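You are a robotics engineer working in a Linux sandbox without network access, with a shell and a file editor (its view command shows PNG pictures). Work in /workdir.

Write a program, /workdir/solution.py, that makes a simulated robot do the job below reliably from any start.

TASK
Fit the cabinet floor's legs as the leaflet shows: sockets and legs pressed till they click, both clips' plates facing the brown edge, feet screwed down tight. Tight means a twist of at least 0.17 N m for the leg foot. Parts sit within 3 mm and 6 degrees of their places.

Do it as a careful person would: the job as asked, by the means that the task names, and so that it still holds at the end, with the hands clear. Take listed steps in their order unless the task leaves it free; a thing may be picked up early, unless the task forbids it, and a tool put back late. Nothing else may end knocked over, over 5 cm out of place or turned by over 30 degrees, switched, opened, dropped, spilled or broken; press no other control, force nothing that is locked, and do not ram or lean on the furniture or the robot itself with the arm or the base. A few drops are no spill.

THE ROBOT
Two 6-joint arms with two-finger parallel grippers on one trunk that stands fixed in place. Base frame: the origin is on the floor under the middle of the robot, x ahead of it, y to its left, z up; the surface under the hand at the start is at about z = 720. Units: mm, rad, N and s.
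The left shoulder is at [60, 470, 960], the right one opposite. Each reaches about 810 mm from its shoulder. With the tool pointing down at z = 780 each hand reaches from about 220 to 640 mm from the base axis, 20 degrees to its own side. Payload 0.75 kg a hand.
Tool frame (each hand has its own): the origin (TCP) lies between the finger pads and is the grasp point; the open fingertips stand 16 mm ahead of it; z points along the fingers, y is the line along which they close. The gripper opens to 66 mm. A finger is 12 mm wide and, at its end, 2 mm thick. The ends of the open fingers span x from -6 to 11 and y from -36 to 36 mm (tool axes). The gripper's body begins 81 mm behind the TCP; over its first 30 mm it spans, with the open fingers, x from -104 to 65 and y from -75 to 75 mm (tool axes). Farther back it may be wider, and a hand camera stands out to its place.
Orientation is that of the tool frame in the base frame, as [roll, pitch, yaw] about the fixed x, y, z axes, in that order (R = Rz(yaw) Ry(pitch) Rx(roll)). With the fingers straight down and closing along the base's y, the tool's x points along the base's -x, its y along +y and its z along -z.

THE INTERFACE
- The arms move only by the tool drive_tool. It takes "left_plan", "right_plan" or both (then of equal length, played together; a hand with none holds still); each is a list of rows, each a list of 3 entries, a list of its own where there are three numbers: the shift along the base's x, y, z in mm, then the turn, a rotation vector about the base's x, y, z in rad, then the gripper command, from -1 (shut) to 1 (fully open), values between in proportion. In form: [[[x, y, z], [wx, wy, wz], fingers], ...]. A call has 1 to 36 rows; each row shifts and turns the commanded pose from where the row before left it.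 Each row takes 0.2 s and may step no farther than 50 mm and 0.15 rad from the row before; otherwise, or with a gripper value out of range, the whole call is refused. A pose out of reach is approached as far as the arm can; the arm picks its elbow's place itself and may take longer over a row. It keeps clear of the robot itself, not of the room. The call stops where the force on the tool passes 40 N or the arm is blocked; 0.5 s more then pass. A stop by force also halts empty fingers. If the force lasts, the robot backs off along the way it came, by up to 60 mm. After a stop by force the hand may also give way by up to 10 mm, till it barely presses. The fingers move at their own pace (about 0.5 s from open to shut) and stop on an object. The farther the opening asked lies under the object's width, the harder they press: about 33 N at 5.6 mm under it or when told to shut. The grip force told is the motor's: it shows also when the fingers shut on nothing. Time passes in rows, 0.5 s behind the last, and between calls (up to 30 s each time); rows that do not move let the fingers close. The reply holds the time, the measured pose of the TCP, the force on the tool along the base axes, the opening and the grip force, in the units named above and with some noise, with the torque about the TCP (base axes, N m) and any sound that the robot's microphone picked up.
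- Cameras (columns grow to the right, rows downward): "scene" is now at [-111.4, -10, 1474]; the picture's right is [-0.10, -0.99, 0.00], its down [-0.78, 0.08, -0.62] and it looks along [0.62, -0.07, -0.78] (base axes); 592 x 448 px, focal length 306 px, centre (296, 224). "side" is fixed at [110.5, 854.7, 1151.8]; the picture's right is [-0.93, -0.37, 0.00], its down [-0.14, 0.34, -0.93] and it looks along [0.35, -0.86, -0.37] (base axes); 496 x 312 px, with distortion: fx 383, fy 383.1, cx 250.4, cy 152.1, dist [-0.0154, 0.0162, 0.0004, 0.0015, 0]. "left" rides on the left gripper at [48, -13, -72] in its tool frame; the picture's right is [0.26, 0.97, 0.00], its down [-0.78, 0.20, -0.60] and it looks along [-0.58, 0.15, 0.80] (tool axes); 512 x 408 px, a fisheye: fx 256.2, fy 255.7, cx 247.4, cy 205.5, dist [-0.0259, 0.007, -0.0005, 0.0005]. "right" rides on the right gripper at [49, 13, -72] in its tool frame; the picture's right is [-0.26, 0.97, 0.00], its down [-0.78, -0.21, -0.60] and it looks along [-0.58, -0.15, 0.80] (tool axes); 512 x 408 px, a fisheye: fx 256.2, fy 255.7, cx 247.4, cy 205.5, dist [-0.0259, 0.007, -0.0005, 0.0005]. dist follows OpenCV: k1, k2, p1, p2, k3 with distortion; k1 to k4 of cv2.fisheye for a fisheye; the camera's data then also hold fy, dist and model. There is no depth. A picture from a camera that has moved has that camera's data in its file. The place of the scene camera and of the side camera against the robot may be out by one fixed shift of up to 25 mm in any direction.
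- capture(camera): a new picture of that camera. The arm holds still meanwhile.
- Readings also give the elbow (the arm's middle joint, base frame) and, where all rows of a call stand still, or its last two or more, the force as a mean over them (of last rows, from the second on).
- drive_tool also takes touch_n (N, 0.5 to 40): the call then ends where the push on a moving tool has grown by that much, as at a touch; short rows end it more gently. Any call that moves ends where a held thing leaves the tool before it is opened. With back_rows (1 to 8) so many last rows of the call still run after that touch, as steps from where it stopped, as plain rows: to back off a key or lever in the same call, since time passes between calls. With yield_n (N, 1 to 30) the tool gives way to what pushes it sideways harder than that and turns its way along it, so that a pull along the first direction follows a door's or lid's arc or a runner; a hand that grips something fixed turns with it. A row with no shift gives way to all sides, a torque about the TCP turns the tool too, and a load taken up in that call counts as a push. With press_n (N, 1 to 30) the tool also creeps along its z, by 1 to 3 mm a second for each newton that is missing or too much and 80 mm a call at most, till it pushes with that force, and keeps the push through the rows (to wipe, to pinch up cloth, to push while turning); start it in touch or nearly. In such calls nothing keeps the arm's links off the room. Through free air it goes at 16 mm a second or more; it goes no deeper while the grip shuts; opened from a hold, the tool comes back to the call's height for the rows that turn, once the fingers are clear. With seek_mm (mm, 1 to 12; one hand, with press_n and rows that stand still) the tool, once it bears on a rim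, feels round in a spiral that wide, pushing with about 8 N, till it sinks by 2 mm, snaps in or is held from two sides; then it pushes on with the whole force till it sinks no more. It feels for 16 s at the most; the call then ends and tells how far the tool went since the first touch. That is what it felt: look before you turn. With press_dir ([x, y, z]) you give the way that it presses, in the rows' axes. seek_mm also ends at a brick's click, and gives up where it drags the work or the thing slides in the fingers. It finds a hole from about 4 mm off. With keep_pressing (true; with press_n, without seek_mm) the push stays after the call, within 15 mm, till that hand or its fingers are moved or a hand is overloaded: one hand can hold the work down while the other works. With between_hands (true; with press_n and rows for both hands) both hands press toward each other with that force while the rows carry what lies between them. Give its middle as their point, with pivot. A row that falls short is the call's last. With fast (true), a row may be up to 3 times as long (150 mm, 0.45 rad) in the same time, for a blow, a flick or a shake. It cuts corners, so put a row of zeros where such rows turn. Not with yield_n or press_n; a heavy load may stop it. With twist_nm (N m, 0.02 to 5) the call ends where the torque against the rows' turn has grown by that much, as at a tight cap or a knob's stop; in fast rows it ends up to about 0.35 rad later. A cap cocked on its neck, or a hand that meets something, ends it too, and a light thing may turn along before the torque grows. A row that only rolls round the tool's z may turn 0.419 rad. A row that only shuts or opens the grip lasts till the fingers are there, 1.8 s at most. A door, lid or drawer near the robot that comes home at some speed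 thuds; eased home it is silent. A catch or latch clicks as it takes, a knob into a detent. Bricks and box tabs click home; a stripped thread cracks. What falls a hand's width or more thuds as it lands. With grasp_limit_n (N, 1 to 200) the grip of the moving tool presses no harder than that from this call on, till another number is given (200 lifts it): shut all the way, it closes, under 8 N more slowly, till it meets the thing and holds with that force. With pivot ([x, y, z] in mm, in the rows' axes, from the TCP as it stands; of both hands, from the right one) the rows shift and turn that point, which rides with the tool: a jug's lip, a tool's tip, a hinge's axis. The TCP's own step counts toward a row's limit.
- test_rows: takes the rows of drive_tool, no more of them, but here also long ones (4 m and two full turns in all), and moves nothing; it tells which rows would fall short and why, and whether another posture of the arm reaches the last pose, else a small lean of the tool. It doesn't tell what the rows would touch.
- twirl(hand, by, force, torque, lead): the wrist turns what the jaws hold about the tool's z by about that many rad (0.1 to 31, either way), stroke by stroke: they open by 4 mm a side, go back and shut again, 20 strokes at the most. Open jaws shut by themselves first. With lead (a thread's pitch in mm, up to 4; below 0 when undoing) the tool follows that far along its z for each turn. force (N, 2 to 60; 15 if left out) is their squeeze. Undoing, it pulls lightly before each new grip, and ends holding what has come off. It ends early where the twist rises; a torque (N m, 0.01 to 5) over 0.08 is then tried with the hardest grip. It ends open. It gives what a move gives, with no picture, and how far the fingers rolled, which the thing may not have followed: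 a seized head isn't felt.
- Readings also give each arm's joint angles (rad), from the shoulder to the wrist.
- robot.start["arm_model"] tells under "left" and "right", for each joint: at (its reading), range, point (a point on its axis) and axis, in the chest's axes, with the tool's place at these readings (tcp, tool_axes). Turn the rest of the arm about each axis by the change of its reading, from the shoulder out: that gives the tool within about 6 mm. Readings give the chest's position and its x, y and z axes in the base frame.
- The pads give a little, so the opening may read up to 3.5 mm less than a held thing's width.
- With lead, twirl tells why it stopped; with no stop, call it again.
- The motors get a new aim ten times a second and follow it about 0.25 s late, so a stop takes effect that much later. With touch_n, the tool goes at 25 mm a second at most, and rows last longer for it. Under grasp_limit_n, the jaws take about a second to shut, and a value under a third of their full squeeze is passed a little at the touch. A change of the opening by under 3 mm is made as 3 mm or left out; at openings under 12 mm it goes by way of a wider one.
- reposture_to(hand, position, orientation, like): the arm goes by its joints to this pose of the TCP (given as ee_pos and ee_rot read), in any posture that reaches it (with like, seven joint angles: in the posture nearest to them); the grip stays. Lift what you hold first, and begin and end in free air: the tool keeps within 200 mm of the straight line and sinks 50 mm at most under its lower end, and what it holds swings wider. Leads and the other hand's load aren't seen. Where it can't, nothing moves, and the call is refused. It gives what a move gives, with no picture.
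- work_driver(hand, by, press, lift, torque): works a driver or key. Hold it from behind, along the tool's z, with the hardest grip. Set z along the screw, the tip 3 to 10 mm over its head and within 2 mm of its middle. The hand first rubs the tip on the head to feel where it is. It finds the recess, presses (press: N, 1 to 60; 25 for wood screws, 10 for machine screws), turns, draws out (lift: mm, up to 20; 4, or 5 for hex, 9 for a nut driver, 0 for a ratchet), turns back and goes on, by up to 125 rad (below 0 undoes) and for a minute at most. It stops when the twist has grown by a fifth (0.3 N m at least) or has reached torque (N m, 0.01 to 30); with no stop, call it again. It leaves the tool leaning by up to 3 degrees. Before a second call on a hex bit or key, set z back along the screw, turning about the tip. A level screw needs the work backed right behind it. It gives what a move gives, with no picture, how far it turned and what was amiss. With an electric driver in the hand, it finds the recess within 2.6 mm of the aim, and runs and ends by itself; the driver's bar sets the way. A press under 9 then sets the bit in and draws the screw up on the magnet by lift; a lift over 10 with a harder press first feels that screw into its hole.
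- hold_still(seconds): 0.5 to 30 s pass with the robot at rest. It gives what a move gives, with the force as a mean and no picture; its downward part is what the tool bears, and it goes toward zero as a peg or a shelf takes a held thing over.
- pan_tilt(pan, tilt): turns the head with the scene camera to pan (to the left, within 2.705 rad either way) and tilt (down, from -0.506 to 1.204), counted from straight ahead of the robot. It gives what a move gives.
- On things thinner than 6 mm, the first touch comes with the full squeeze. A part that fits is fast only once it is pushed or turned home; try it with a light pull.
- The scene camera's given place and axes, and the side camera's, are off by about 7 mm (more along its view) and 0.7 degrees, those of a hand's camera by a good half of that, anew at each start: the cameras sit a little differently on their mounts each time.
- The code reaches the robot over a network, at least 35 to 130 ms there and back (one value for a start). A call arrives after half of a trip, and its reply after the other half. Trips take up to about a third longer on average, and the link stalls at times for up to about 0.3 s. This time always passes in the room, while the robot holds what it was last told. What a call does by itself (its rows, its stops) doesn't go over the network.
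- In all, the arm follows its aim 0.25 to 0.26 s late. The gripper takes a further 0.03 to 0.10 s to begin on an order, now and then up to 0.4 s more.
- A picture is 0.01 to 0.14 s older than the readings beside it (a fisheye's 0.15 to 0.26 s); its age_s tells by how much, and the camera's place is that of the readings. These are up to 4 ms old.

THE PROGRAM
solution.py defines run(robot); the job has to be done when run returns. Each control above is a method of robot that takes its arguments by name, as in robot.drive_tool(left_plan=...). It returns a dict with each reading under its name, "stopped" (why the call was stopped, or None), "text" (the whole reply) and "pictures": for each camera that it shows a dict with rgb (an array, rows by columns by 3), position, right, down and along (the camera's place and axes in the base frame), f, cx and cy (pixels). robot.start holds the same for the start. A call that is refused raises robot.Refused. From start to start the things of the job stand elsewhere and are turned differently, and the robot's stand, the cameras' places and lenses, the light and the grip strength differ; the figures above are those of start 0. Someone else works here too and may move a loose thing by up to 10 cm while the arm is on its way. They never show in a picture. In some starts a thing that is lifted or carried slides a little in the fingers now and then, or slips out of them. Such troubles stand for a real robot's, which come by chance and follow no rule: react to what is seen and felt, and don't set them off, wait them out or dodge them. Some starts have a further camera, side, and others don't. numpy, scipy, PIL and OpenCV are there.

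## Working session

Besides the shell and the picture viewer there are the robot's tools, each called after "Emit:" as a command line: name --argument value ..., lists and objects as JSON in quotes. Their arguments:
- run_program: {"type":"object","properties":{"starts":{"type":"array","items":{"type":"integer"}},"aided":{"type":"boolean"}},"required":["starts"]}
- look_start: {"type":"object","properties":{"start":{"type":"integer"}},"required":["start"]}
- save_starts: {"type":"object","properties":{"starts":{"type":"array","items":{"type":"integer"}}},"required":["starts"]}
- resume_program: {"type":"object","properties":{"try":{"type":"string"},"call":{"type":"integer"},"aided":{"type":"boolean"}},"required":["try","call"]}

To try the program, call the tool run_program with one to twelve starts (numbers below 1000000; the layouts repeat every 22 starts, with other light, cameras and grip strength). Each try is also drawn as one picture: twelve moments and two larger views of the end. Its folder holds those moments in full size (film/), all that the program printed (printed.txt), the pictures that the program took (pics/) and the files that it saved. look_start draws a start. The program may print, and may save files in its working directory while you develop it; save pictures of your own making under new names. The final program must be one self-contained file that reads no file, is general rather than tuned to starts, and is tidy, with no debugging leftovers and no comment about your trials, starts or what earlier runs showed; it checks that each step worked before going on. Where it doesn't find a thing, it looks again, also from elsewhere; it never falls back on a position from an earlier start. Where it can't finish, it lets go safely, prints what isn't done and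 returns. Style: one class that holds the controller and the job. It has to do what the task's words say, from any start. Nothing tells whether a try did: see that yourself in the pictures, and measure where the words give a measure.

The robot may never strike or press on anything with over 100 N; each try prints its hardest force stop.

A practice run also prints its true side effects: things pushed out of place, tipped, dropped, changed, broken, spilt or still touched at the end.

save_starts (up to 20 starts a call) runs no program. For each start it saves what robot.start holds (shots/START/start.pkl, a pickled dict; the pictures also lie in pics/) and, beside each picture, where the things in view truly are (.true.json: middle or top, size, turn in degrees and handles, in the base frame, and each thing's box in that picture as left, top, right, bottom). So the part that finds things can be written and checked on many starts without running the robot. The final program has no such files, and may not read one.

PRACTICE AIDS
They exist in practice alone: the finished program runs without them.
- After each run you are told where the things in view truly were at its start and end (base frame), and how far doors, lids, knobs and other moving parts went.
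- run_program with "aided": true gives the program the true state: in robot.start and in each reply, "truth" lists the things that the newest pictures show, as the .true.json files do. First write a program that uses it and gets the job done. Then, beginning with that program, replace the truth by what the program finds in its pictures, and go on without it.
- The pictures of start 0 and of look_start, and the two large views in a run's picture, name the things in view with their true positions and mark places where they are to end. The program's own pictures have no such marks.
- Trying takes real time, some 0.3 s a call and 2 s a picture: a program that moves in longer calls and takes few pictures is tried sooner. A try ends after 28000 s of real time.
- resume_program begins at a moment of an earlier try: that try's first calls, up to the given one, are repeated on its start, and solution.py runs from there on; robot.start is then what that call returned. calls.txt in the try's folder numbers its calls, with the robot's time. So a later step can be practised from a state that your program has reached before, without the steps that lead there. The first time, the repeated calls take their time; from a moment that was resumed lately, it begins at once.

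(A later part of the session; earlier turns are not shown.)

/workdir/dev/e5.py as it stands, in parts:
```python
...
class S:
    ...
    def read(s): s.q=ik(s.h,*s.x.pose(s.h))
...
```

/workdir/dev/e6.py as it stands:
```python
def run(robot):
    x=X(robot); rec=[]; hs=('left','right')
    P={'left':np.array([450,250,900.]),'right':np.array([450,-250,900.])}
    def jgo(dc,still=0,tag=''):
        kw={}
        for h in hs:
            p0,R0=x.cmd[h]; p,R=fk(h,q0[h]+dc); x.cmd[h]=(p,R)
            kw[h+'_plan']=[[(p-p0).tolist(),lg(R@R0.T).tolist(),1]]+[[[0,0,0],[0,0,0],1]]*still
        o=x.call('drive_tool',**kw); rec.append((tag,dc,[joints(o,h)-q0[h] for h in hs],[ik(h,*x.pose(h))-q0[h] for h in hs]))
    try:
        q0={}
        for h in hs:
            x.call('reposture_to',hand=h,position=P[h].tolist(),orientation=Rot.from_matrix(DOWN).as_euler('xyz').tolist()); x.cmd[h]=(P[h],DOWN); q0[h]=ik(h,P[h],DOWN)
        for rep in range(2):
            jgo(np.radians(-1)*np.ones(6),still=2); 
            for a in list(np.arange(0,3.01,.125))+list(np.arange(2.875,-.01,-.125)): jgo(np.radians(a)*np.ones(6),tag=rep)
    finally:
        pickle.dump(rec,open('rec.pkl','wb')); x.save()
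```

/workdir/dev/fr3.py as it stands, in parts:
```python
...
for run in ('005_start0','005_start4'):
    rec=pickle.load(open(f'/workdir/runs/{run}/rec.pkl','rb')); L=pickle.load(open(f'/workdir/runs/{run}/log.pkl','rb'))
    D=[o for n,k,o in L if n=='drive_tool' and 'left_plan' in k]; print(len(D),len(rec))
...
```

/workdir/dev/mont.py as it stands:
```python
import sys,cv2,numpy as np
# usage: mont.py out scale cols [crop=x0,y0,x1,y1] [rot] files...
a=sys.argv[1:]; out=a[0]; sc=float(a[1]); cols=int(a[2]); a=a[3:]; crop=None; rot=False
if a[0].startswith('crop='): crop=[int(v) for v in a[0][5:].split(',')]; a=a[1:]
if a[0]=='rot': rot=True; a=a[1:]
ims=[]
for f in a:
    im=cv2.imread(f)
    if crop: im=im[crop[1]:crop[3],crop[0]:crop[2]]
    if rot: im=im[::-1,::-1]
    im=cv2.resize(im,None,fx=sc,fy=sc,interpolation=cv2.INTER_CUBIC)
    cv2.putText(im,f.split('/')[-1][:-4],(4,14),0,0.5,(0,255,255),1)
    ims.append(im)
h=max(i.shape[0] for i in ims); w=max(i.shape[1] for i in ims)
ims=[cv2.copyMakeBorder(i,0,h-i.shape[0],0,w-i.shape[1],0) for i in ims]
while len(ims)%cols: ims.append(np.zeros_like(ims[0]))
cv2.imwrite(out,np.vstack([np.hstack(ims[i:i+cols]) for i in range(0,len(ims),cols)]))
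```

View /workdir/tmp/a.png

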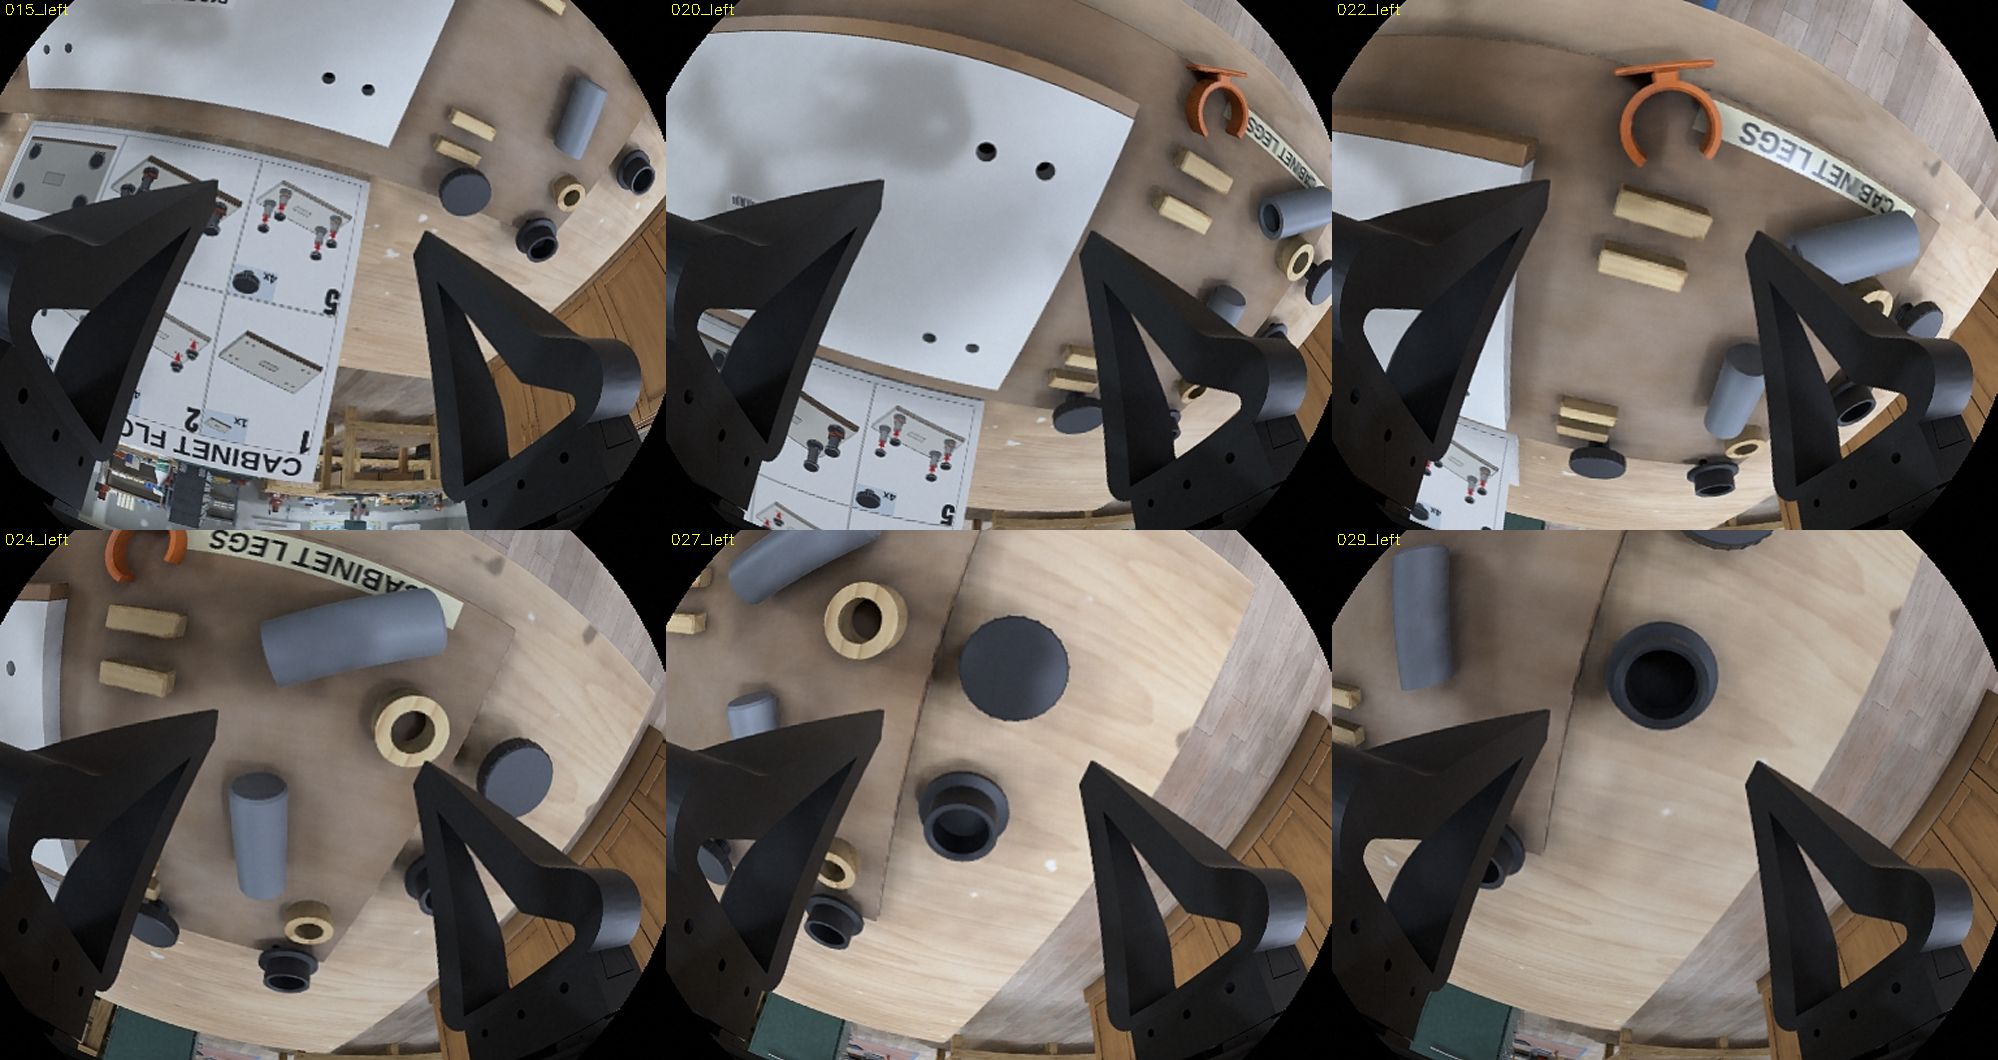

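```bash
mkdir -p /workdir/src; cd /workdir; df -h . | tail -1
cat > src/a_geom.py <<'E'
"""Fits a cabinet floor's legs: four sockets, four legs, two toe-kick clips and four feet.

Poses are 4 x 4 matrices in the base frame, lengths are in mm. A part's own frame has its z along
the part's axis, pointing up when the part is fitted.
"""
from types import SimpleNamespace as Record

import cv2
import numpy as np
from scipy.optimize import least_squares
from scipy.spatial.transform import Rotation

X, Y, Z = np.eye(3)
DEG = np.pi / 180


# ---------------------------------------------------------------- geometry

def unit(v):
    v = np.asarray(v, float)
    return v / (np.linalg.norm(v, axis=-1, keepdims=True) + 1e-12)


def norm(v):
    return np.linalg.norm(v, axis=-1)


def wrap(angle, period=2 * np.pi):
    return (angle + period / 2) % period - period / 2


def turn(vector):
    return cv2.Rodrigues(np.array(vector, float))[0]


def rotvec(matrix):
    return Rotation.from_matrix(matrix[:3, :3]).as_rotvec()


def angle_between(a, b):
    return np.arccos(np.clip(unit(a) @ unit(b), -1, 1))


def swing(a, b):
    """The least rotation that takes direction a to direction b."""
    return turn(unit(np.cross(a, b) + 1e-9 * X) * angle_between(a, b))


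def pose(position=(0, 0, 0), axes=np.eye(3)):
    T = np.eye(4)
    T[:3, :3], T[:3, 3] = axes, position
    return T


def inverse(T):
    return pose(-T[:3, 3] @ T[:3, :3], T[:3, :3].T)


def apply(T, points):
    return np.asarray(points, float) @ T[:3, :3].T + T[:3, 3]


def shifted(T, by):
    return pose(T[:3, 3] + by, T[:3, :3])


def nudged(T, step):
    """T shifted by step[:3] and turned about its own origin by step[3:], in the outer axes."""
    return pose(T[:3, 3] + step[:3], turn(step[3:]) @ T[:3, :3])


def difference(A, B):
    """The step that nudges B to A."""
    return np.r_[A[:3, 3] - B[:3, 3], rotvec(A[:3, :3] @ B[:3, :3].T)]


def heading_of(v):
    return np.arctan2(v[1], v[0])


def pointing(heading, lean):
    """Tool axes with the fingers leaning from straight down toward a heading, the camera below."""
    return turn(heading * Z) @ turn(-lean * Y) @ np.diag([-1., 1, -1])


# ---------------------------------------------------------------- the arms

UPPER_ARM, FOREARM, HAND = np.array([60., 0, 300]), 300., 199.7
JOINT_LOW = np.array([-3.05, -1.815, 0.035, -3.05, -1.83, -3.05])
JOINT_HIGH = np.array([3.05, 1.22, 3.107, 3.05, 2.2, 3.05])
PLAY = np.array([0.14, 0.68, 0.32, 0.1, 0.2, 0.12]) * DEG
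STIFFNESS = np.array([80., 300, 280, 42, 105, 40]) * 1e3
FLANGE = np.array([[0, 0, 1.], [0, 1, 0], [-1, 0, 0]])


def chain(shoulder, q):
    """The tool's pose, and a point on each joint's axis with its direction."""
    waist = turn(q[0] * Z)
    upper = waist @ turn(q[1] * Y)
    fore = upper @ turn((q[2] - np.pi / 2) * Y)
    rolled = fore @ turn(q[3] * X)
    hand = rolled @ turn(q[4] * Y) @ turn(q[5] * X)
    elbow = shoulder + upper @ UPPER_ARM
    wrist = elbow + fore[:, 0] * FOREARM
    points = np.array([shoulder, shoulder, elbow, wrist, wrist, wrist])
    axes = np.array([Z, upper[:, 1], upper[:, 1], fore[:, 0], rolled[:, 1], hand[:, 0]])
    return pose(wrist + hand[:, 0] * HAND, hand @ FLANGE), points, axes


def forward(shoulder, q):
    return chain(shoulder, q)[0]


def solve(shoulder, T):
    """Joint angles for a tool pose, elbow up and wrist bent down; None beyond the reach."""
    wrist = T[:3, 3] - HAND * T[:3, 2] - shoulder
    span, upper = norm(wrist), norm(UPPER_ARM)
    if not 120 < span < upper + FOREARM - 1e-3:
        return None
    crank = np.arctan2(UPPER_ARM[0], UPPER_ARM[2])
    at_shoulder = np.arccos((upper ** 2 + span ** 2 - FOREARM ** 2) / (2 * upper * span))
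    at_elbow = np.arccos((upper ** 2 + FOREARM ** 2 - span ** 2) / (2 * upper * FOREARM))
    q0 = heading_of(wrist)
    q1 = np.arctan2(norm(wrist[:2]), wrist[2]) - at_shoulder - crank
    q2 = np.pi - at_elbow + crank
    M = (turn(q0 * Z) @ turn((q1 + q2 - np.pi / 2) * Y)).T @ T[:3, :3] @ FLANGE.T
    return np.array([q0, q1, q2, np.arctan2(M[1, 0], -M[2, 0]), np.arccos(np.clip(M[0, 0], -1, 1)),
                     np.arctan2(M[0, 1], M[0, 2])])


def droop(shoulder, q):
    """How far the arm's weight bends each joint beyond its command."""
    T, points, _ = chain(shoulder, q)
    outward = np.array([np.cos(q[0]), np.sin(q[0]), 0])
    elbow, wrist, hand = (np.array([points[2], points[3], points[3] + 85 * T[:3, 2]]) - shoulder) @ outward
    about_shoulder = 9.81 * (0.4 * elbow + 0.35 * (elbow + wrist) + 0.8 * hand)
    about_elbow = 9.81 * (0.35 * (wrist - elbow) + 0.8 * (hand - elbow))
    return np.array([0, about_shoulder / 370e3, about_elbow / 420e3, 0, 0, 0])


def bend(shoulder, q, force, at):
    """How far the commands must lead the joints for the tool to exert a force at a point."""
    _, points, axes = chain(shoulder, q)
    return (np.cross(at - points, force) * axes).sum(1) / STIFFNESS

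E
cat > src/b_vision.py <<'E'

# ---------------------------------------------------------------- shapes

def tube(radius, low, high, bore=0., y=0., gap=0.):
    """A round solid along z; gap is half the angle of a slot that opens toward +x."""
    return Record(radius=radius, low=low, high=high, bore=bore, centre=np.array([0, y, 0.]), gap=gap)


def block(low, high):
    return Record(radius=0, low=np.array(low, float), high=np.array(high, float))


def first_hit(solids, origin, rays):
    """The distance along each ray to the solids, inf where it misses them."""
    nearest = np.full(len(rays), np.inf)
    rays = np.where(np.abs(rays) < 1e-9, 1e-9, rays)
    for s in solids:
        if not s.radius:
            a, b = (s.low + 0.05 - origin) / rays, (s.high - 0.05 - origin) / rays
            enter, leave = np.minimum(a, b).max(1), np.maximum(a, b).min(1)
        else:
            o, d = (origin - s.centre)[:2], rays[:, :2]
            square = (d * d).sum(1)
            middle = -(d @ o) / square
            miss = o @ o / square - middle ** 2
            half = np.sqrt(np.maximum((s.radius - 0.05) ** 2 / square - miss, 0))
            a, b = (s.low + 0.05 - origin[2]) / rays[:, 2], (s.high - 0.05 - origin[2]) / rays[:, 2]
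            enter, leave = np.maximum(middle - half, np.minimum(a, b)), np.minimum(middle + half, np.maximum(a, b))
            if s.bore:
                half = np.sqrt(np.maximum((s.bore + 0.05) ** 2 / square - miss, 0))
                for _ in range(2):
                    at = o + d * enter[:, None]
                    in_slot = at[:, 0] > np.cos(s.gap) * norm(at)
                    through = (np.abs(enter - middle) < half) | (in_slot & (enter < middle - half))
                    enter = np.where(through, middle + half + 1e-6, np.where(in_slot, np.inf, enter))
                    enter = np.minimum(enter, 1e6)
        nearest = np.where((enter < leave) & (enter > 0), np.minimum(nearest, enter), nearest)
    return nearest


def edge_points(solids, eye, spacing):
    """Points and tangents along all edges of the solids, with the round sides' limbs from the eye."""
    points, tangents = [], []

    def line(a, b):
        n = max(1, round(norm(b - a) / spacing))
        points.append(a + np.outer((np.arange(n) + 0.5) / n, b - a))
        tangents.append(np.tile(unit(b - a), (n, 1)))

    for s in solids:
        if not s.radius:
            for corner in np.ndindex(2, 2, 2):
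                start = np.where(corner, s.high, s.low)
                for axis in np.flatnonzero(np.array(corner) == 0):
                    line(start, np.where(np.arange(3) == axis, s.high, start))
            continue
        for radius in filter(None, (s.radius, s.bore)):
            n = max(10, round(2 * (np.pi - s.gap) * radius / spacing))
            a = s.gap + (np.arange(n) + 0.5) / n * 2 * (np.pi - s.gap)
            for z in (s.low, s.high):
                points.append(s.centre + np.c_[radius * np.cos(a), radius * np.sin(a), np.full(n, z)])
                tangents.append(np.c_[-np.sin(a), np.cos(a), np.zeros(n)])
            offset = (eye - s.centre)[:2]
            angles = [s.gap, -s.gap] if s.gap else []
            if norm(offset) > radius and (radius == s.radius or s.gap):
                limbs = wrap(heading_of(offset) + np.array([1, -1]) * np.arccos(radius / norm(offset)))
                angles += list(limbs[np.abs(limbs) > s.gap])
            for a in angles:
                foot = s.centre + radius * np.array([np.cos(a), np.sin(a), 0])
                line(foot + s.low * Z, foot + s.high * Z)
    return np.concatenate(points), np.concatenate(tangents)


def outline(shape, eye):
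    """The edges seen from the eye: points, directions across them, and whether they bound the shape.

    Across a bounding edge, the direction points away from the shape.
    """
    points, tangents = edge_points(shape.solids, eye, shape.spacing)
    rays = unit(points - eye)
    seen = first_hit(shape.solids, eye, rays) > norm(points - eye) - 0.8
    points, across = points[seen], unit(np.cross(tangents[seen], rays[seen]))
    plus, minus = (np.isinf(first_hit(shape.solids, eye, unit(points + 0.5 * s * across - eye))) for s in (1, -1))
    across[minus] *= -1
    return points, across, plus != minus


# ---------------------------------------------------------------- pictures

def make_view(picture):
    axes = Rotation.from_matrix(np.column_stack([picture[k] for k in ('right', 'down', 'along')])).as_matrix()
    rgb = cv2.GaussianBlur(np.asarray(picture['rgb'], np.float32), (0, 0), 0.6)
    view = Record(rgb=rgb, T=pose(picture['position'], axes), fisheye=picture.get('model') == 'fisheye',
                  focal=np.array([picture['f'], picture.get('fy', picture['f'])]),
                  centre=np.array([picture['cx'], picture['cy']]), dist=picture.get('dist', [0, 0, 0, 0]),
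                  clear=np.zeros(rgb.shape[:2], np.uint8))
    view.clear[3:-3, 3:-3] = 1
    if view.fisheye:
        rows, columns = np.indices(view.clear.shape)
        view.clear[np.hypot(columns - view.centre[0], rows - view.centre[1]) > 1.03 * view.focal[0]] = 0
    return view


def lens_gain(view, angle):
    return 1 + sum(k * angle ** (2 * i + 2) for i, k in enumerate(view.dist[:4]))


def project(view, points):
    local = (points - view.T[:3, 3]) @ view.T[:3, :3]
    off_axis = norm(local[..., :2]) + 1e-9
    if view.fisheye:
        angle = np.minimum(np.arctan2(off_axis, local[..., 2]), 1.5)
        radius = angle * lens_gain(view, angle)
    else:
        radius = off_axis / np.maximum(local[..., 2], 1e-3)
    return local[..., :2] * (radius / off_axis)[..., None] * view.focal + view.centre


def rays_through(view, pixels):
    plane = (np.asarray(pixels, float) - view.centre) / view.focal
    radius = norm(plane) + 1e-9
    angle = radius if view.fisheye else np.arctan(radius)
    for _ in range(5 * view.fisheye):
        angle = radius / lens_gain(view, angle)
    local = np.concatenate([plane * (np.sin(angle) / radius)[..., None], np.cos(angle)[..., None]], -1)
    return local @ view.T[:3, :3].T


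def on_level(view, pixels, z):
    rays = rays_through(view, pixels)
    return view.T[:3, 3] + rays * ((z - view.T[2, 3]) / np.minimum(rays[..., 2], -1e-3))[..., None]


def sample(image, pixels, method=cv2.INTER_LINEAR):
    grid = np.asarray(pixels, np.float32)
    if not grid.size:
        return np.zeros(grid.shape[:-1] + image.shape[2:], image.dtype)
    values = cv2.remap(image, grid.reshape(len(grid), -1, 2), None, method)
    return values.reshape(grid.shape[:-1] + image.shape[2:])


def is_clear(view, pixels):
    return sample(view.clear, pixels, cv2.INTER_NEAREST) > 0


def find_edges(view, points, across, bounding, tint, reach):
    """Searches across each expected edge. Returns what the pose fit needs of those in plain view.

    Across a bounding edge the mix of colours given by tint must rise; others may go either way.
    """
    pixels = project(view, points)
    slopes = np.stack([(project(view, points + 0.1 * axis) - pixels) * 10 for axis in np.eye(3)], -1)
    along = np.einsum('nij,nj->ni', slopes, np.cross(across, unit(points - view.T[:3, 3])))
    normals = unit(along[:, ::-1] * [1, -1])
    normals *= np.sign(np.einsum('ni,nij,nj->n', normals, slopes, across))[:, None]
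    shown = is_clear(view, pixels + 2 * normals) & is_clear(view, pixels - 2 * normals)
    points, pixels, slopes, normals, bounding = (a[shown] for a in (points, pixels, slopes, normals, bounding))
    steps = np.arange(-reach - 1.5, reach + 1.6, 0.5)
    places = pixels[:, None] + steps[:, None] * normals[:, None]
    profile = sample(view.rgb, places)
    change = profile[:, 4:] - profile[:, :-4]
    rise = np.where(bounding[:, None], change @ np.float32(tint), np.abs(change.mean(2)))
    before, here, after, steps = rise[:, :-2], rise[:, 1:-1], rise[:, 2:], steps[3:-3]
    strength = np.maximum(here - 2, 0) / (np.abs(here) + np.where(bounding, 18, 8)[:, None])
    strength *= (here >= before) & (here > after) & is_clear(view, places[:, 3:-3])
    best = np.arange(len(points)), (strength * np.exp(-0.7 * (steps / reach) ** 2)).argmax(1)
    curve = np.minimum(before[best] - 2 * here[best] + after[best], -1e-3)
    offsets = steps[best[1]] + 0.25 * np.clip((before[best] - after[best]) / curve, -1, 1)
    return Record(points=points, pixels=pixels, normals=normals, offsets=offsets, strength=strength[best],
                  bounding=bounding, slopes=np.einsum('ni,nij->nj', normals, slopes))


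def fit_pose(views, shape, start, spread, reaches=(8, 5, 3, 2, 2), expected=None):
    """Refines a shape's pose by its edges in the views.

    spread says how far the pose may lie from the expected one: six deviations, or a covariance.
    The result holds the pose, its information matrix and the share of the edges that was found.
    """
    expected = start if expected is None else expected
    prior = np.diag(np.asarray(spread, float) ** -2) if np.ndim(spread) == 1 else np.linalg.inv(spread)
    T = start
    for reach in reaches:
        found = []
        for view in views:
            points, across, bounding = shape.outline(shape, apply(inverse(T), view.T[:3, 3]))
            found.append(find_edges(view, apply(T, points), across @ T[:3, :3].T, bounding, shape.tint, reach))
        e = Record(**{key: np.concatenate([vars(f)[key] for f in found]) for key in vars(found[0])})
        jacobian = np.c_[e.slopes, np.cross(e.points - T[:3, 3], e.slopes)]
        trust = np.where(e.bounding, 1, shape.inner_trust)
        step, drift = np.zeros(6), difference(T, expected)
        for scale in np.linspace(reach, max(0.25 * reach, 0.5), 5):
            misfit = e.offsets - jacobian @ step
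            weights = trust * e.strength / (1 + (misfit / scale) ** 2) ** 2 / max(scale, 0.7) ** 2
            information = jacobian.T @ (jacobian * weights[:, None])
            step = np.linalg.solve(information + prior, jacobian.T @ (weights * e.offsets) - prior @ drift)
        T = nudged(T, step)
    agrees = np.minimum(2 * e.strength, 1) * np.exp(-0.5 * (e.offsets - jacobian @ step) ** 2)
    return Record(T=T, information=information, edges=e, agrees=agrees, count=len(agrees),
                  score=(trust * agrees).sum() / (trust.sum() + 3))


# ---------------------------------------------------------------- the floor and the fingers

FLOOR_HALF = np.array([112.25, 190.])
HOLES = np.array([[x, y, 0] for x in (-68.35, 67.95) for y in (139.65, -139.65)])
PEG_OFFSET, HOLE_RADIUS = 16., 4.8


def floor_outline(shape, eye):
    """The edges of the floor's white face and of its holes; the brown edge lies toward -x."""
    points, tangents = edge_points([block([*-FLOOR_HALF, 0], [*FLOOR_HALF, 1e-3])], eye, 5)
    keep = (points[:, 2] == 0) & (tangents[:, 2] < 0.5)
    points, tangents = points[keep], tangents[keep]
    outward = np.abs(tangents[:, [1, 0, 2]]) * np.sign(points)
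    side_shows = ((eye - points) * outward).sum(1) > 0
    brown = outward[:, 0] < 0
    points[side_shows & ~brown, 2] = -shape.thickness
    a = np.arange(14) * np.pi / 7
    ring = np.c_[np.cos(a), np.sin(a), 0 * a]
    holes = [hole + side * PEG_OFFSET * Y + HOLE_RADIUS * ring for hole in HOLES for side in (1, -1)]
    points, outward = np.concatenate([points] + holes), np.concatenate([outward] + [-ring] * len(holes))
    across = unit(np.cross(np.cross(outward, Z), points - eye))
    across *= np.sign((across * outward).sum(1) + 1e-9)[:, None]
    return points, across, np.ones(len(points), bool)


FLOOR = Record(outline=floor_outline, tint=(0.4, 0, -1.2), inner_trust=1, thickness=18.)


def finger_outline(shape, eye):
    """The straight edges of both fingertips, in the tool's frame."""
    points, across = [], []
    for side in (1, -1):
        y, mirror = shape.opening / 2, np.array([1, side, 1])
        for a, b, outward, n in (((-0.9, y, 15.5), (8.9, y, 15.5), Z, 5),
                                 ((-0.9, y, 15.5), (-17.3, y + 4.6, -29.5), -X - Y, 16),
                                 ((8.9, y + 2.1, 15.5), (15.9, y + 17.3, -19.5), X + Y, 16)):
            a, b = a * mirror, b * mirror
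            line = a + np.outer(np.linspace(0.12, 0.88, n), b - a)
            normal = unit(np.cross(b - a, line - eye))
            points.append(line)
            across.append(normal * np.sign(normal @ (outward * mirror))[:, None])
    points = np.concatenate(points)
    return points, np.concatenate(across), np.ones(len(points), bool)

E
cat > dev/lib.py <<'E'
import pickle,time,sys,glob,json,os
for _f in sorted(glob.glob('/workdir/src/[a-z]_*.py')): 
    if os.path.basename(_f)[0] in globals().get('PARTS','ab'): exec(compile(open(_f).read(),_f,'exec'))
np.set_printoptions(precision=2, suppress=True, linewidth=170)
def load(run):
    L=pickle.load(open(f'/workdir/runs/{run}/log.pkl','rb'))
    return L
def draw(view,fits,crop=None,sc=2,gain=1):
    im=np.clip(view.rgb*gain,0,255).astype(np.uint8)[...,::-1]
    x0,y0,x1,y1=crop or (0,0,im.shape[1],im.shape[0])
    im=cv2.resize(cv2.copyMakeBorder(im,300,300,300,300,0)[y0+300:y1+300,x0+300:x1+300],None,fx=sc,fy=sc,interpolation=cv2.INTER_CUBIC)
    for f in fits:
        for u,a,b in zip(project(view,f.edges.points),f.agrees,f.edges.bounding):
            cv2.circle(im,(int((u[0]-x0+.5)*sc),int((u[1]-y0+.5)*sc)),1,((0,255,0) if b else (255,255,0)) if a>.4 else (0,0,255),-1)
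    return im
def label(im,t):
    for i,l in enumerate(str(t).split('\n')): cv2.putText(im,l,(4,14+14*i),0,.45,(0,0,0),3); cv2.putText(im,l,(4,14+14*i),0,.45,(0,255,255),1)
    return im
def sheet(ims,cols,out='/workdir/tmp/a.png'):
    h=max(i.shape[0] for i in ims); w=max(i.shape[1] for i in ims)
    ims=[cv2.copyMakeBorder(i,0,h-i.shape[0],0,w-i.shape[1],0) for i in ims]
    while len(ims)%cols: ims.append(np.zeros_like(ims[0]))
    cv2.imwrite(out,np.vstack([np.hstack(ims[i:i+cols]) for i in range(0,len(ims),cols)]))
E
P=runs/006_start0/pics; ls $P; python3 dev/mont.py tmp/a.png 1 4 $(ls $P/0*_left.png | sed -n '2p;3p;4p;6p') $(ls runs/006_start8/pics/0*_right.png | sed -n '2p;3p;4p;6p')
```

```text
/dev/vda        252G  2.0G   80G   3% /
000_left.json
000_left.png
000_right.json
000_right.png
000_scene.json
000_scene.png
000_side.json
000_side.png
006_left.json
006_left.png
008_left.json
008_left.png
011_left.json
011_left.png
013_left.json
013_left.png
015_left.json
015_left.png
018_left.json
018_left.png
072_right.json
072_right.png
074_right.json
074_right.png
076_right.json
076_right.png
079_right.json
079_right.png
081_right.json
081_right.png
083_right.json
083_right.png
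091_right.json
091_right.png
092_side.json
092_side.png
095_right.json
095_right.png
096_side.json
096_side.png
100_right.json
100_right.png
101_side.json
101_side.png
105_right.json
105_right.png
106_side.json
106_side.png
111_right.json
111_right.png
112_side.json
112_side.png
```

View /workdir/tmp/a.png

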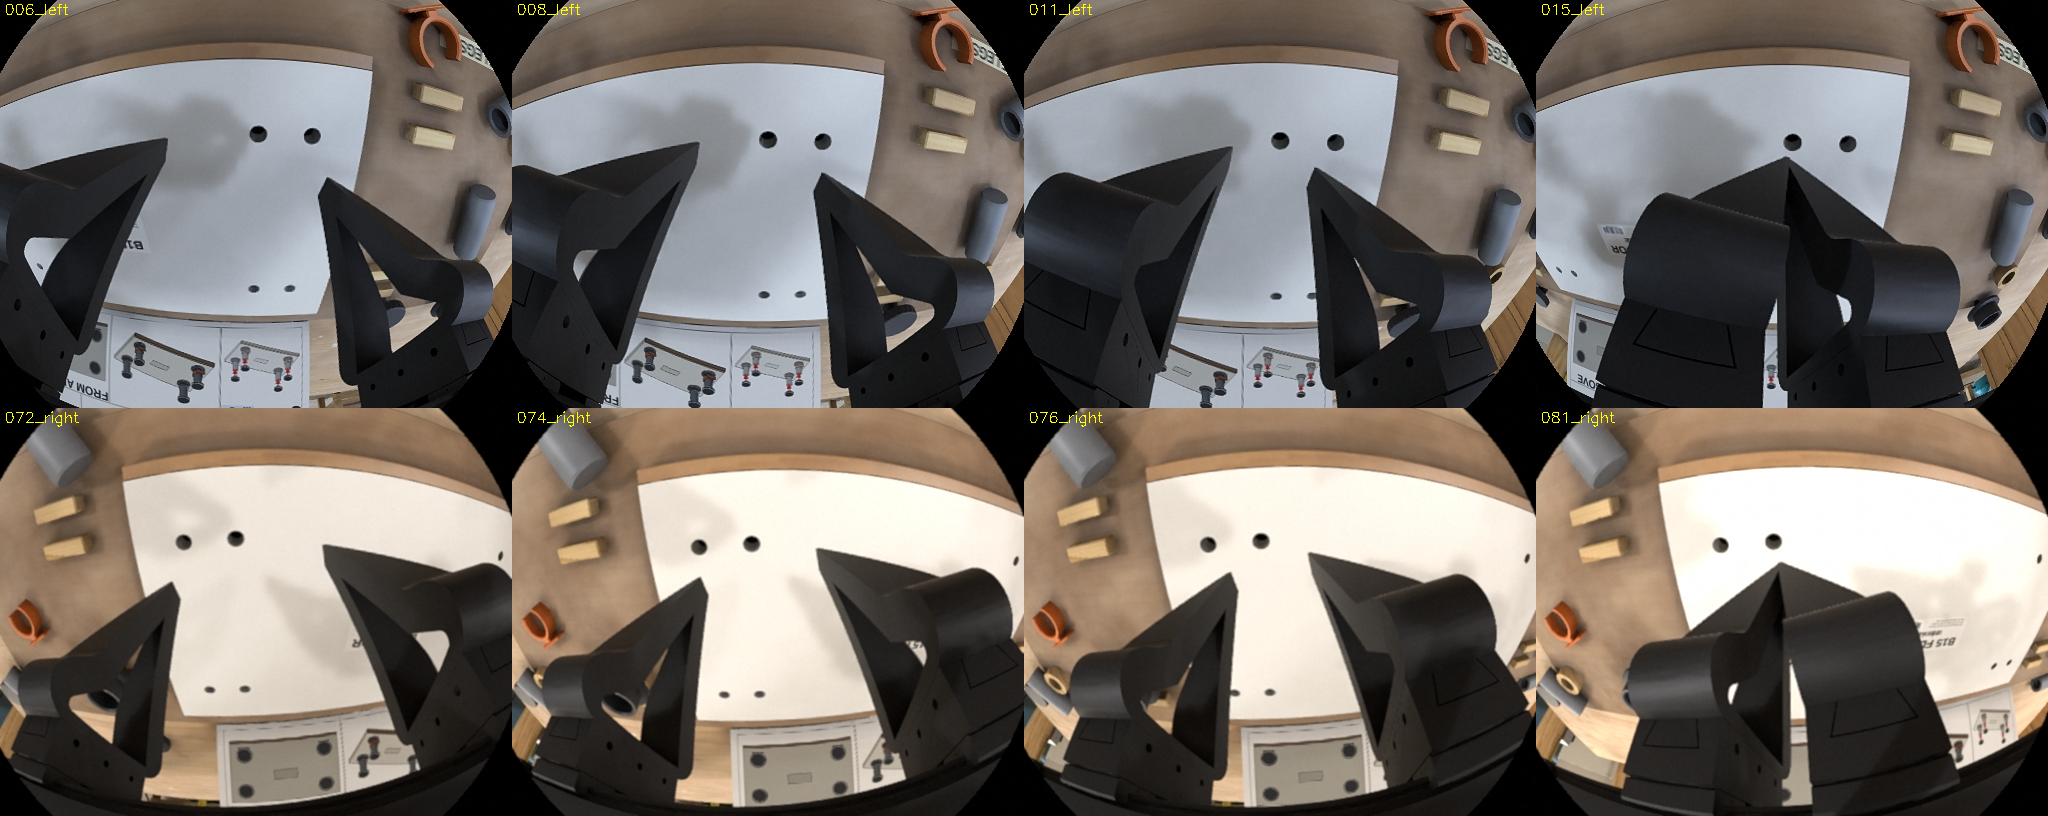

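```bash
cd /workdir
cat >> src/b_vision.py <<'E'

def finger_blocks(opening, side):
    """Convex pieces that enclose one finger, as corner points in the tool's frame."""
    def section(z, x0, x1, y0, y1):
        return [(x, side * (opening / 2 + y), z) for x in (x0, x1) for y in (y0, y1)]
    return [np.array(section(16.5, -1.5, 9.5, -0.3, 2.6) + section(-22, -15.5, 17.3, -0.3, 19.5)),
            np.array(section(-22, -15.5, 17.3, -0.3, 19.5) + section(-80, -36, 24, -0.3, 34)),
            np.array(section(-19, 0, 16, 4, 37) + section(-30, 0, 26, 4, 37) + section(-80, 0, 28, 4, 37))]


def hide(view, corners):
    """Marks the picture of a convex body as not to be used."""
    between = corners[:, None, None] + np.linspace(0, 0.5, 4)[:, None] * (corners[None] - corners[:, None])[:, :, None]
    hull = cv2.convexHull(np.round(project(view, between.reshape(-1, 3))).astype(np.int32))
    cv2.fillConvexPoly(view.clear, hull, 0)


def whiteness(view):
    """A map that is high on the floor's white face, whatever the camera's colour cast."""
    blueness = np.log((view.rgb[..., 2] + 8) / (view.rgb[..., 0] + 8))
    bright = view.rgb[..., 2] / np.percentile(view.rgb[..., 2][view.clear > 0], 97)
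    white = np.median(blueness[(bright > 0.85) & (view.clear > 0)])
    return (np.clip(1.6 - (white - blueness) / 0.13, 0, 1) * np.clip(bright / 0.2 - 1.5, 0, 1)).astype(np.float32)


def search_floor(view, around, extent, angles):
    """The floor's rough pose: where a white rectangle of its size best matches the picture."""
    cell, border = 4., 5
    half = np.round(FLOOR_HALF / cell).astype(int)
    template = np.pad(np.ones(2 * half + 1, np.float32), border, constant_values=-3)
    cells = half + border + int(extent / cell)
    grid = np.pad(np.moveaxis(np.indices(2 * cells + 1), 0, -1) - cells, ((0, 0), (0, 0), (0, 1))) * cell
    white, best = (2 * whiteness(view) - 1) * view.clear, (-np.inf, None)
    for angle in angles:
        frame = around @ pose(axes=turn(angle * Z))
        match = cv2.matchTemplate(sample(white, project(view, apply(frame, grid))), template, cv2.TM_CCORR)
        at = np.array(np.unravel_index(match.argmax(), match.shape))
        if match.max() > best[0]:
            best = match.max(), frame @ pose(grid[tuple(at + half + border)])
    return best[1]

E
cat > src/d_control.py <<'E'

# ---------------------------------------------------------------- the controller and the job

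TABLE_Z, BOARD_HEIGHT = 720., 12.
FULL_OPENING = 66.


class LegFitter:

    def __init__(self, robot):
        self.robot = robot
        self.arms = [self.make_arm('left', 1), self.make_arm('right', -1)]
        self.floor = None
        self.sightings = []
        self.take_in(robot.start)

    def make_arm(self, name, side):
        start = self.robot.start
        shoulder = np.array(start['arm_model'][name]['joints'][1]['point']) + start['chest position']
        camera = Rotation.from_matrix([[0.256 * side, -0.776, -0.5765], [0.9667, 0.2055 * side, 0.1527 * side],
                                       [0, -0.5963, 0.8028]]).as_matrix()
        return Record(name=name, side=side, shoulder=shoulder, mount=pose([48.8, -13 * side, -72.1], camera),
                      offsets=np.zeros(6), lead=np.zeros(6), grip=FULL_OPENING, held=None)

    # ------------------------------------------------------------ moving

    def take_in(self, reply):
        for arm in self.arms:
            axes = Rotation.from_euler('xyz', reply[arm.name + '_ee_rot']).as_matrix()
            arm.q = solve(arm.shoulder, pose(reply[arm.name + '_ee_pos'], axes))
            arm.force = np.array(reply[arm.name + '_ft_force'], float)
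            arm.opening = float(reply[arm.name + '_opening'])
        return reply

    def tool(self, arm):
        """Where the tool truly is, as far as the calibration knows."""
        return forward(arm.shoulder, arm.q + arm.offsets)

    def posture(self, arm, T, reach=590.):
        """The joint readings at which the tool has this pose, or None if the arm is not at ease there."""
        q = solve(arm.shoulder, T)
        if q is None:
            return None
        q = q - arm.offsets
        at_ease = (norm(chain(arm.shoulder, q)[1][3] - arm.shoulder) < reach and q[4] > 0.22 and abs(q[3]) < 2.3
                   and (q > JOINT_LOW + 0.1).all() and (q < JOINT_HIGH - 0.1).all())
        return q if at_ease else None

    def drive(self, arm, rows, **options):
        for first in range(0, len(rows), 36):
            reply = self.take_in(self.robot.drive_tool(**{arm.name + '_plan': rows[first:first + 36]}, **options))
            if reply['stopped']:
                break
        return reply

    def follow(self, arm, postures, rest=1, pace=1., **options):
        """Drives through postures, with each joint's command leading it by its play and its droop."""
        start, lead = arm.q, arm.lead
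        reached, aim = start, start - droop(arm.shoulder, start) + lead
        rows, grip = [], arm.grip / FULL_OPENING * 2 - 1
        for q in postures:
            moves = np.abs(q - reached) > 0.04 * DEG
            lead, reached = np.where(moves, np.sign(q - reached) * PLAY, lead), np.where(moves, q, reached)
            goal = reached - droop(arm.shoulder, q) + lead
            step = difference(forward(arm.shoulder, goal), forward(arm.shoulder, aim))
            count = int(max(norm(step[:3]) / 34, norm(step[3:]) / 0.11, np.abs(goal - aim).max() / 0.11) / pace) + 1
            poses = [forward(arm.shoulder, a) for a in np.linspace(aim, goal, count + 1)]
            steps = [difference(b, a) for a, b in zip(poses, poses[1:])]
            rows += [[s[:3].tolist(), s[3:].tolist(), grip] for s in steps]
            aim = goal
        reply = self.drive(arm, rows + [[[0, 0, 0], [0, 0, 0], grip]] * rest, **options)
        went = (np.abs(arm.q - start) > 0.25 * DEG) & (np.sign(arm.q - start) == np.sign(lead))
        arm.lead = np.where(went, lead, np.clip(aim - arm.q + droop(arm.shoulder, arm.q), -PLAY, PLAY))
        return reply

    def line(self, arm, goal, start=None, step=12.):
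        """Postures along the straight way to a pose, or None if the arm cannot follow it."""
        start = self.tool(arm) if start is None else start
        way = difference(goal, start)
        count = int(max(norm(way[:3]) / step, norm(way[3:]) * 200 / step)) + 1
        postures = [self.posture(arm, nudged(start, way * (k + 1) / count), 600) for k in range(count)]
        return None if any(q is None for q in postures) else postures

    def settle(self, arm, goal, within=0.8, tries=5):
        """Corrects the tool's pose till it is close to the goal. Returns how far off it stays."""
        q = solve(arm.shoulder, goal) - arm.offsets
        for attempt in range(tries + 1):
            error = difference(self.tool(arm), goal)
            error = np.hypot(norm(error[:3]), 60 * norm(error[3:]))
            if error < within or attempt == tries:
                return error
            self.follow(arm, [q])

    def set_fingers(self, arm, opening, **options):
        arm.grip = float(np.clip(opening, 0, FULL_OPENING))
        return self.drive(arm, [[[0, 0, 0], [0, 0, 0], arm.grip / FULL_OPENING * 2 - 1]], **options)

    def park(self, arm):
        self.follow(arm, [np.array([arm.side * 0.35, -0.55, 1.75, 0, 1.6, 0])], rest=0)

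    # ------------------------------------------------------------ seeing

    def look(self, arm, bare=False):
        """A picture from the hand's camera, with the fingers masked out unless bare is set."""
        view = make_view(self.robot.capture(camera=arm.name)['pictures'][arm.name])
        view.q, view.tool = arm.q, self.tool(arm)
        view.T = view.tool @ arm.mount
        view.bare = view.clear.copy()
        for side in (1, -1):
            for corners in finger_blocks(arm.opening, side):
                hide(view, apply(view.tool, corners))
        return view

    def find_mount(self, arm, view):
        """Finds how the camera sits on the hand from where it sees the open fingers."""
        shape = Record(outline=finger_outline, opening=arm.opening, tint=(0.5, 0.5, 0), inner_trust=1)
        bare = Record(**{**vars(view), 'clear': view.bare, 'T': arm.mount})
        spread = [6, 6, 6, 0.5 * DEG, 0.5 * DEG, 0.5 * DEG]
        fits = [fit_pose([bare], shape, pose((np.array(at) - 1) * 5.), spread, (12, 8, 5, 3, 2, 2), pose())
                for at in np.ndindex(3, 3, 3)]
        return max(fits, key=lambda fit: fit.score)

    def sight_floor(self, view, rough):
        """The floor's pose as this picture shows it."""
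        if not rough:
            return fit_pose([view], FLOOR, self.floor, [4, 4, 4, DEG, DEG, DEG], (6, 4, 3, 2, 2))
        found = search_floor(view, self.floor, 60, np.arange(-9, 10, 3) * DEG)
        spread = [30, 30, 30, 6 * DEG, 6 * DEG, 6 * DEG]
        fits = [fit_pose([view], FLOOR, start, spread, (reach, reach, 10, 7, 5, 3, 2, 2))
                for start in (found, self.floor) for reach in (10, 20)]
        return max(fits, key=lambda fit: fit.agrees.sum())

E
python3 - <<'E'
import pickle
for s in (0,5,9,13):
    d=pickle.load(open(f'/workdir/shots/{s}/start.pkl','rb'))
    if s==0: print(d.keys()); print(d['arm_model']['left'])
    print(d['chest position'],d['chest axes'],[str(d['arm_model'][h])[:0] for h in ('left',)])
E
```

```text
dict_keys(['stopped', 'text', 'time_s', 'left_ee_pos', 'left_ee_rot', 'left_ft_force', 'left_wrist_torque', 'left_opening', 'left_gripper_force', 'left_joint angles', 'left_elbow', 'right_ee_pos', 'right_ee_rot', 'right_ft_force', 'right_wrist_torque', 'right_opening', 'right_gripper_force', 'right_joint angles', 'right_elbow', 'chest position', 'chest axes', 'head pan, tilt', 'pictures', 'arm_model'])
{'at': [1.07303, 0.39776, 0.0, 1.04231, 0.00157, 1.71915, 1.06884], 'range': [[-3.05433, 3.05433], [-1.81514, 1.22173], [0.0, 0.0], [0.03491, 3.10669], [-3.05433, 3.05433], [-1.8326, 2.19911], [-3.05433, 3.05433]], 'point': [[60.0, 470.0, -48.0], [60.0, 470.0, 0.0], [60.0, 470.0, 0.0], [141.7, 319.7, 253.5], [236.4, 145.4, 279.6], [283.7, 58.3, 292.6], [282.7, 59.9, 187.9]], 'axis': [[0.0, 0.0, -1.0], [0.8787, 0.4774, 0.0], [0.0, 0.0, 0.0], [0.8787, 0.4774, 0.0], [-0.4734, 0.8712, -0.1304], [0.8788, 0.4773, -0.0015], [0.0097, -0.0148, 0.9998]], 'slides': [False, False, False, False, False, False, False], 'tcp': [281.8, 61.3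, 92.9], 'tool_axes': [[-1.0, 0.0035, 0.009], [0.0036, 0.9999, 0.0147], [-0.0089, 0.0148, -0.9999]]}
[-0.1, -0.1, 960.2] [[1.0, 0.0, 0.0], [0.0, 1.0, 0.0], [0.0, 0.0, 1.0]] ['']
[0.0, 0.0, 960.0] [[1.0, 0.0, 0.0], [0.0, 1.0, 0.0], [0.0, 0.0, 1.0]] ['']
[-0.1, -0.1, 959.9] [[1.0, 0.0, 0.0], [0.0, 1.0, 0.0], [0.0, 0.0, 1.0]] ['']
[-0.0, 0.2, 960.1] [[1.0, 0.0, 0.0], [0.0, 1.0, 0.0], [0.0, 0.0, 1.0]] ['']
```

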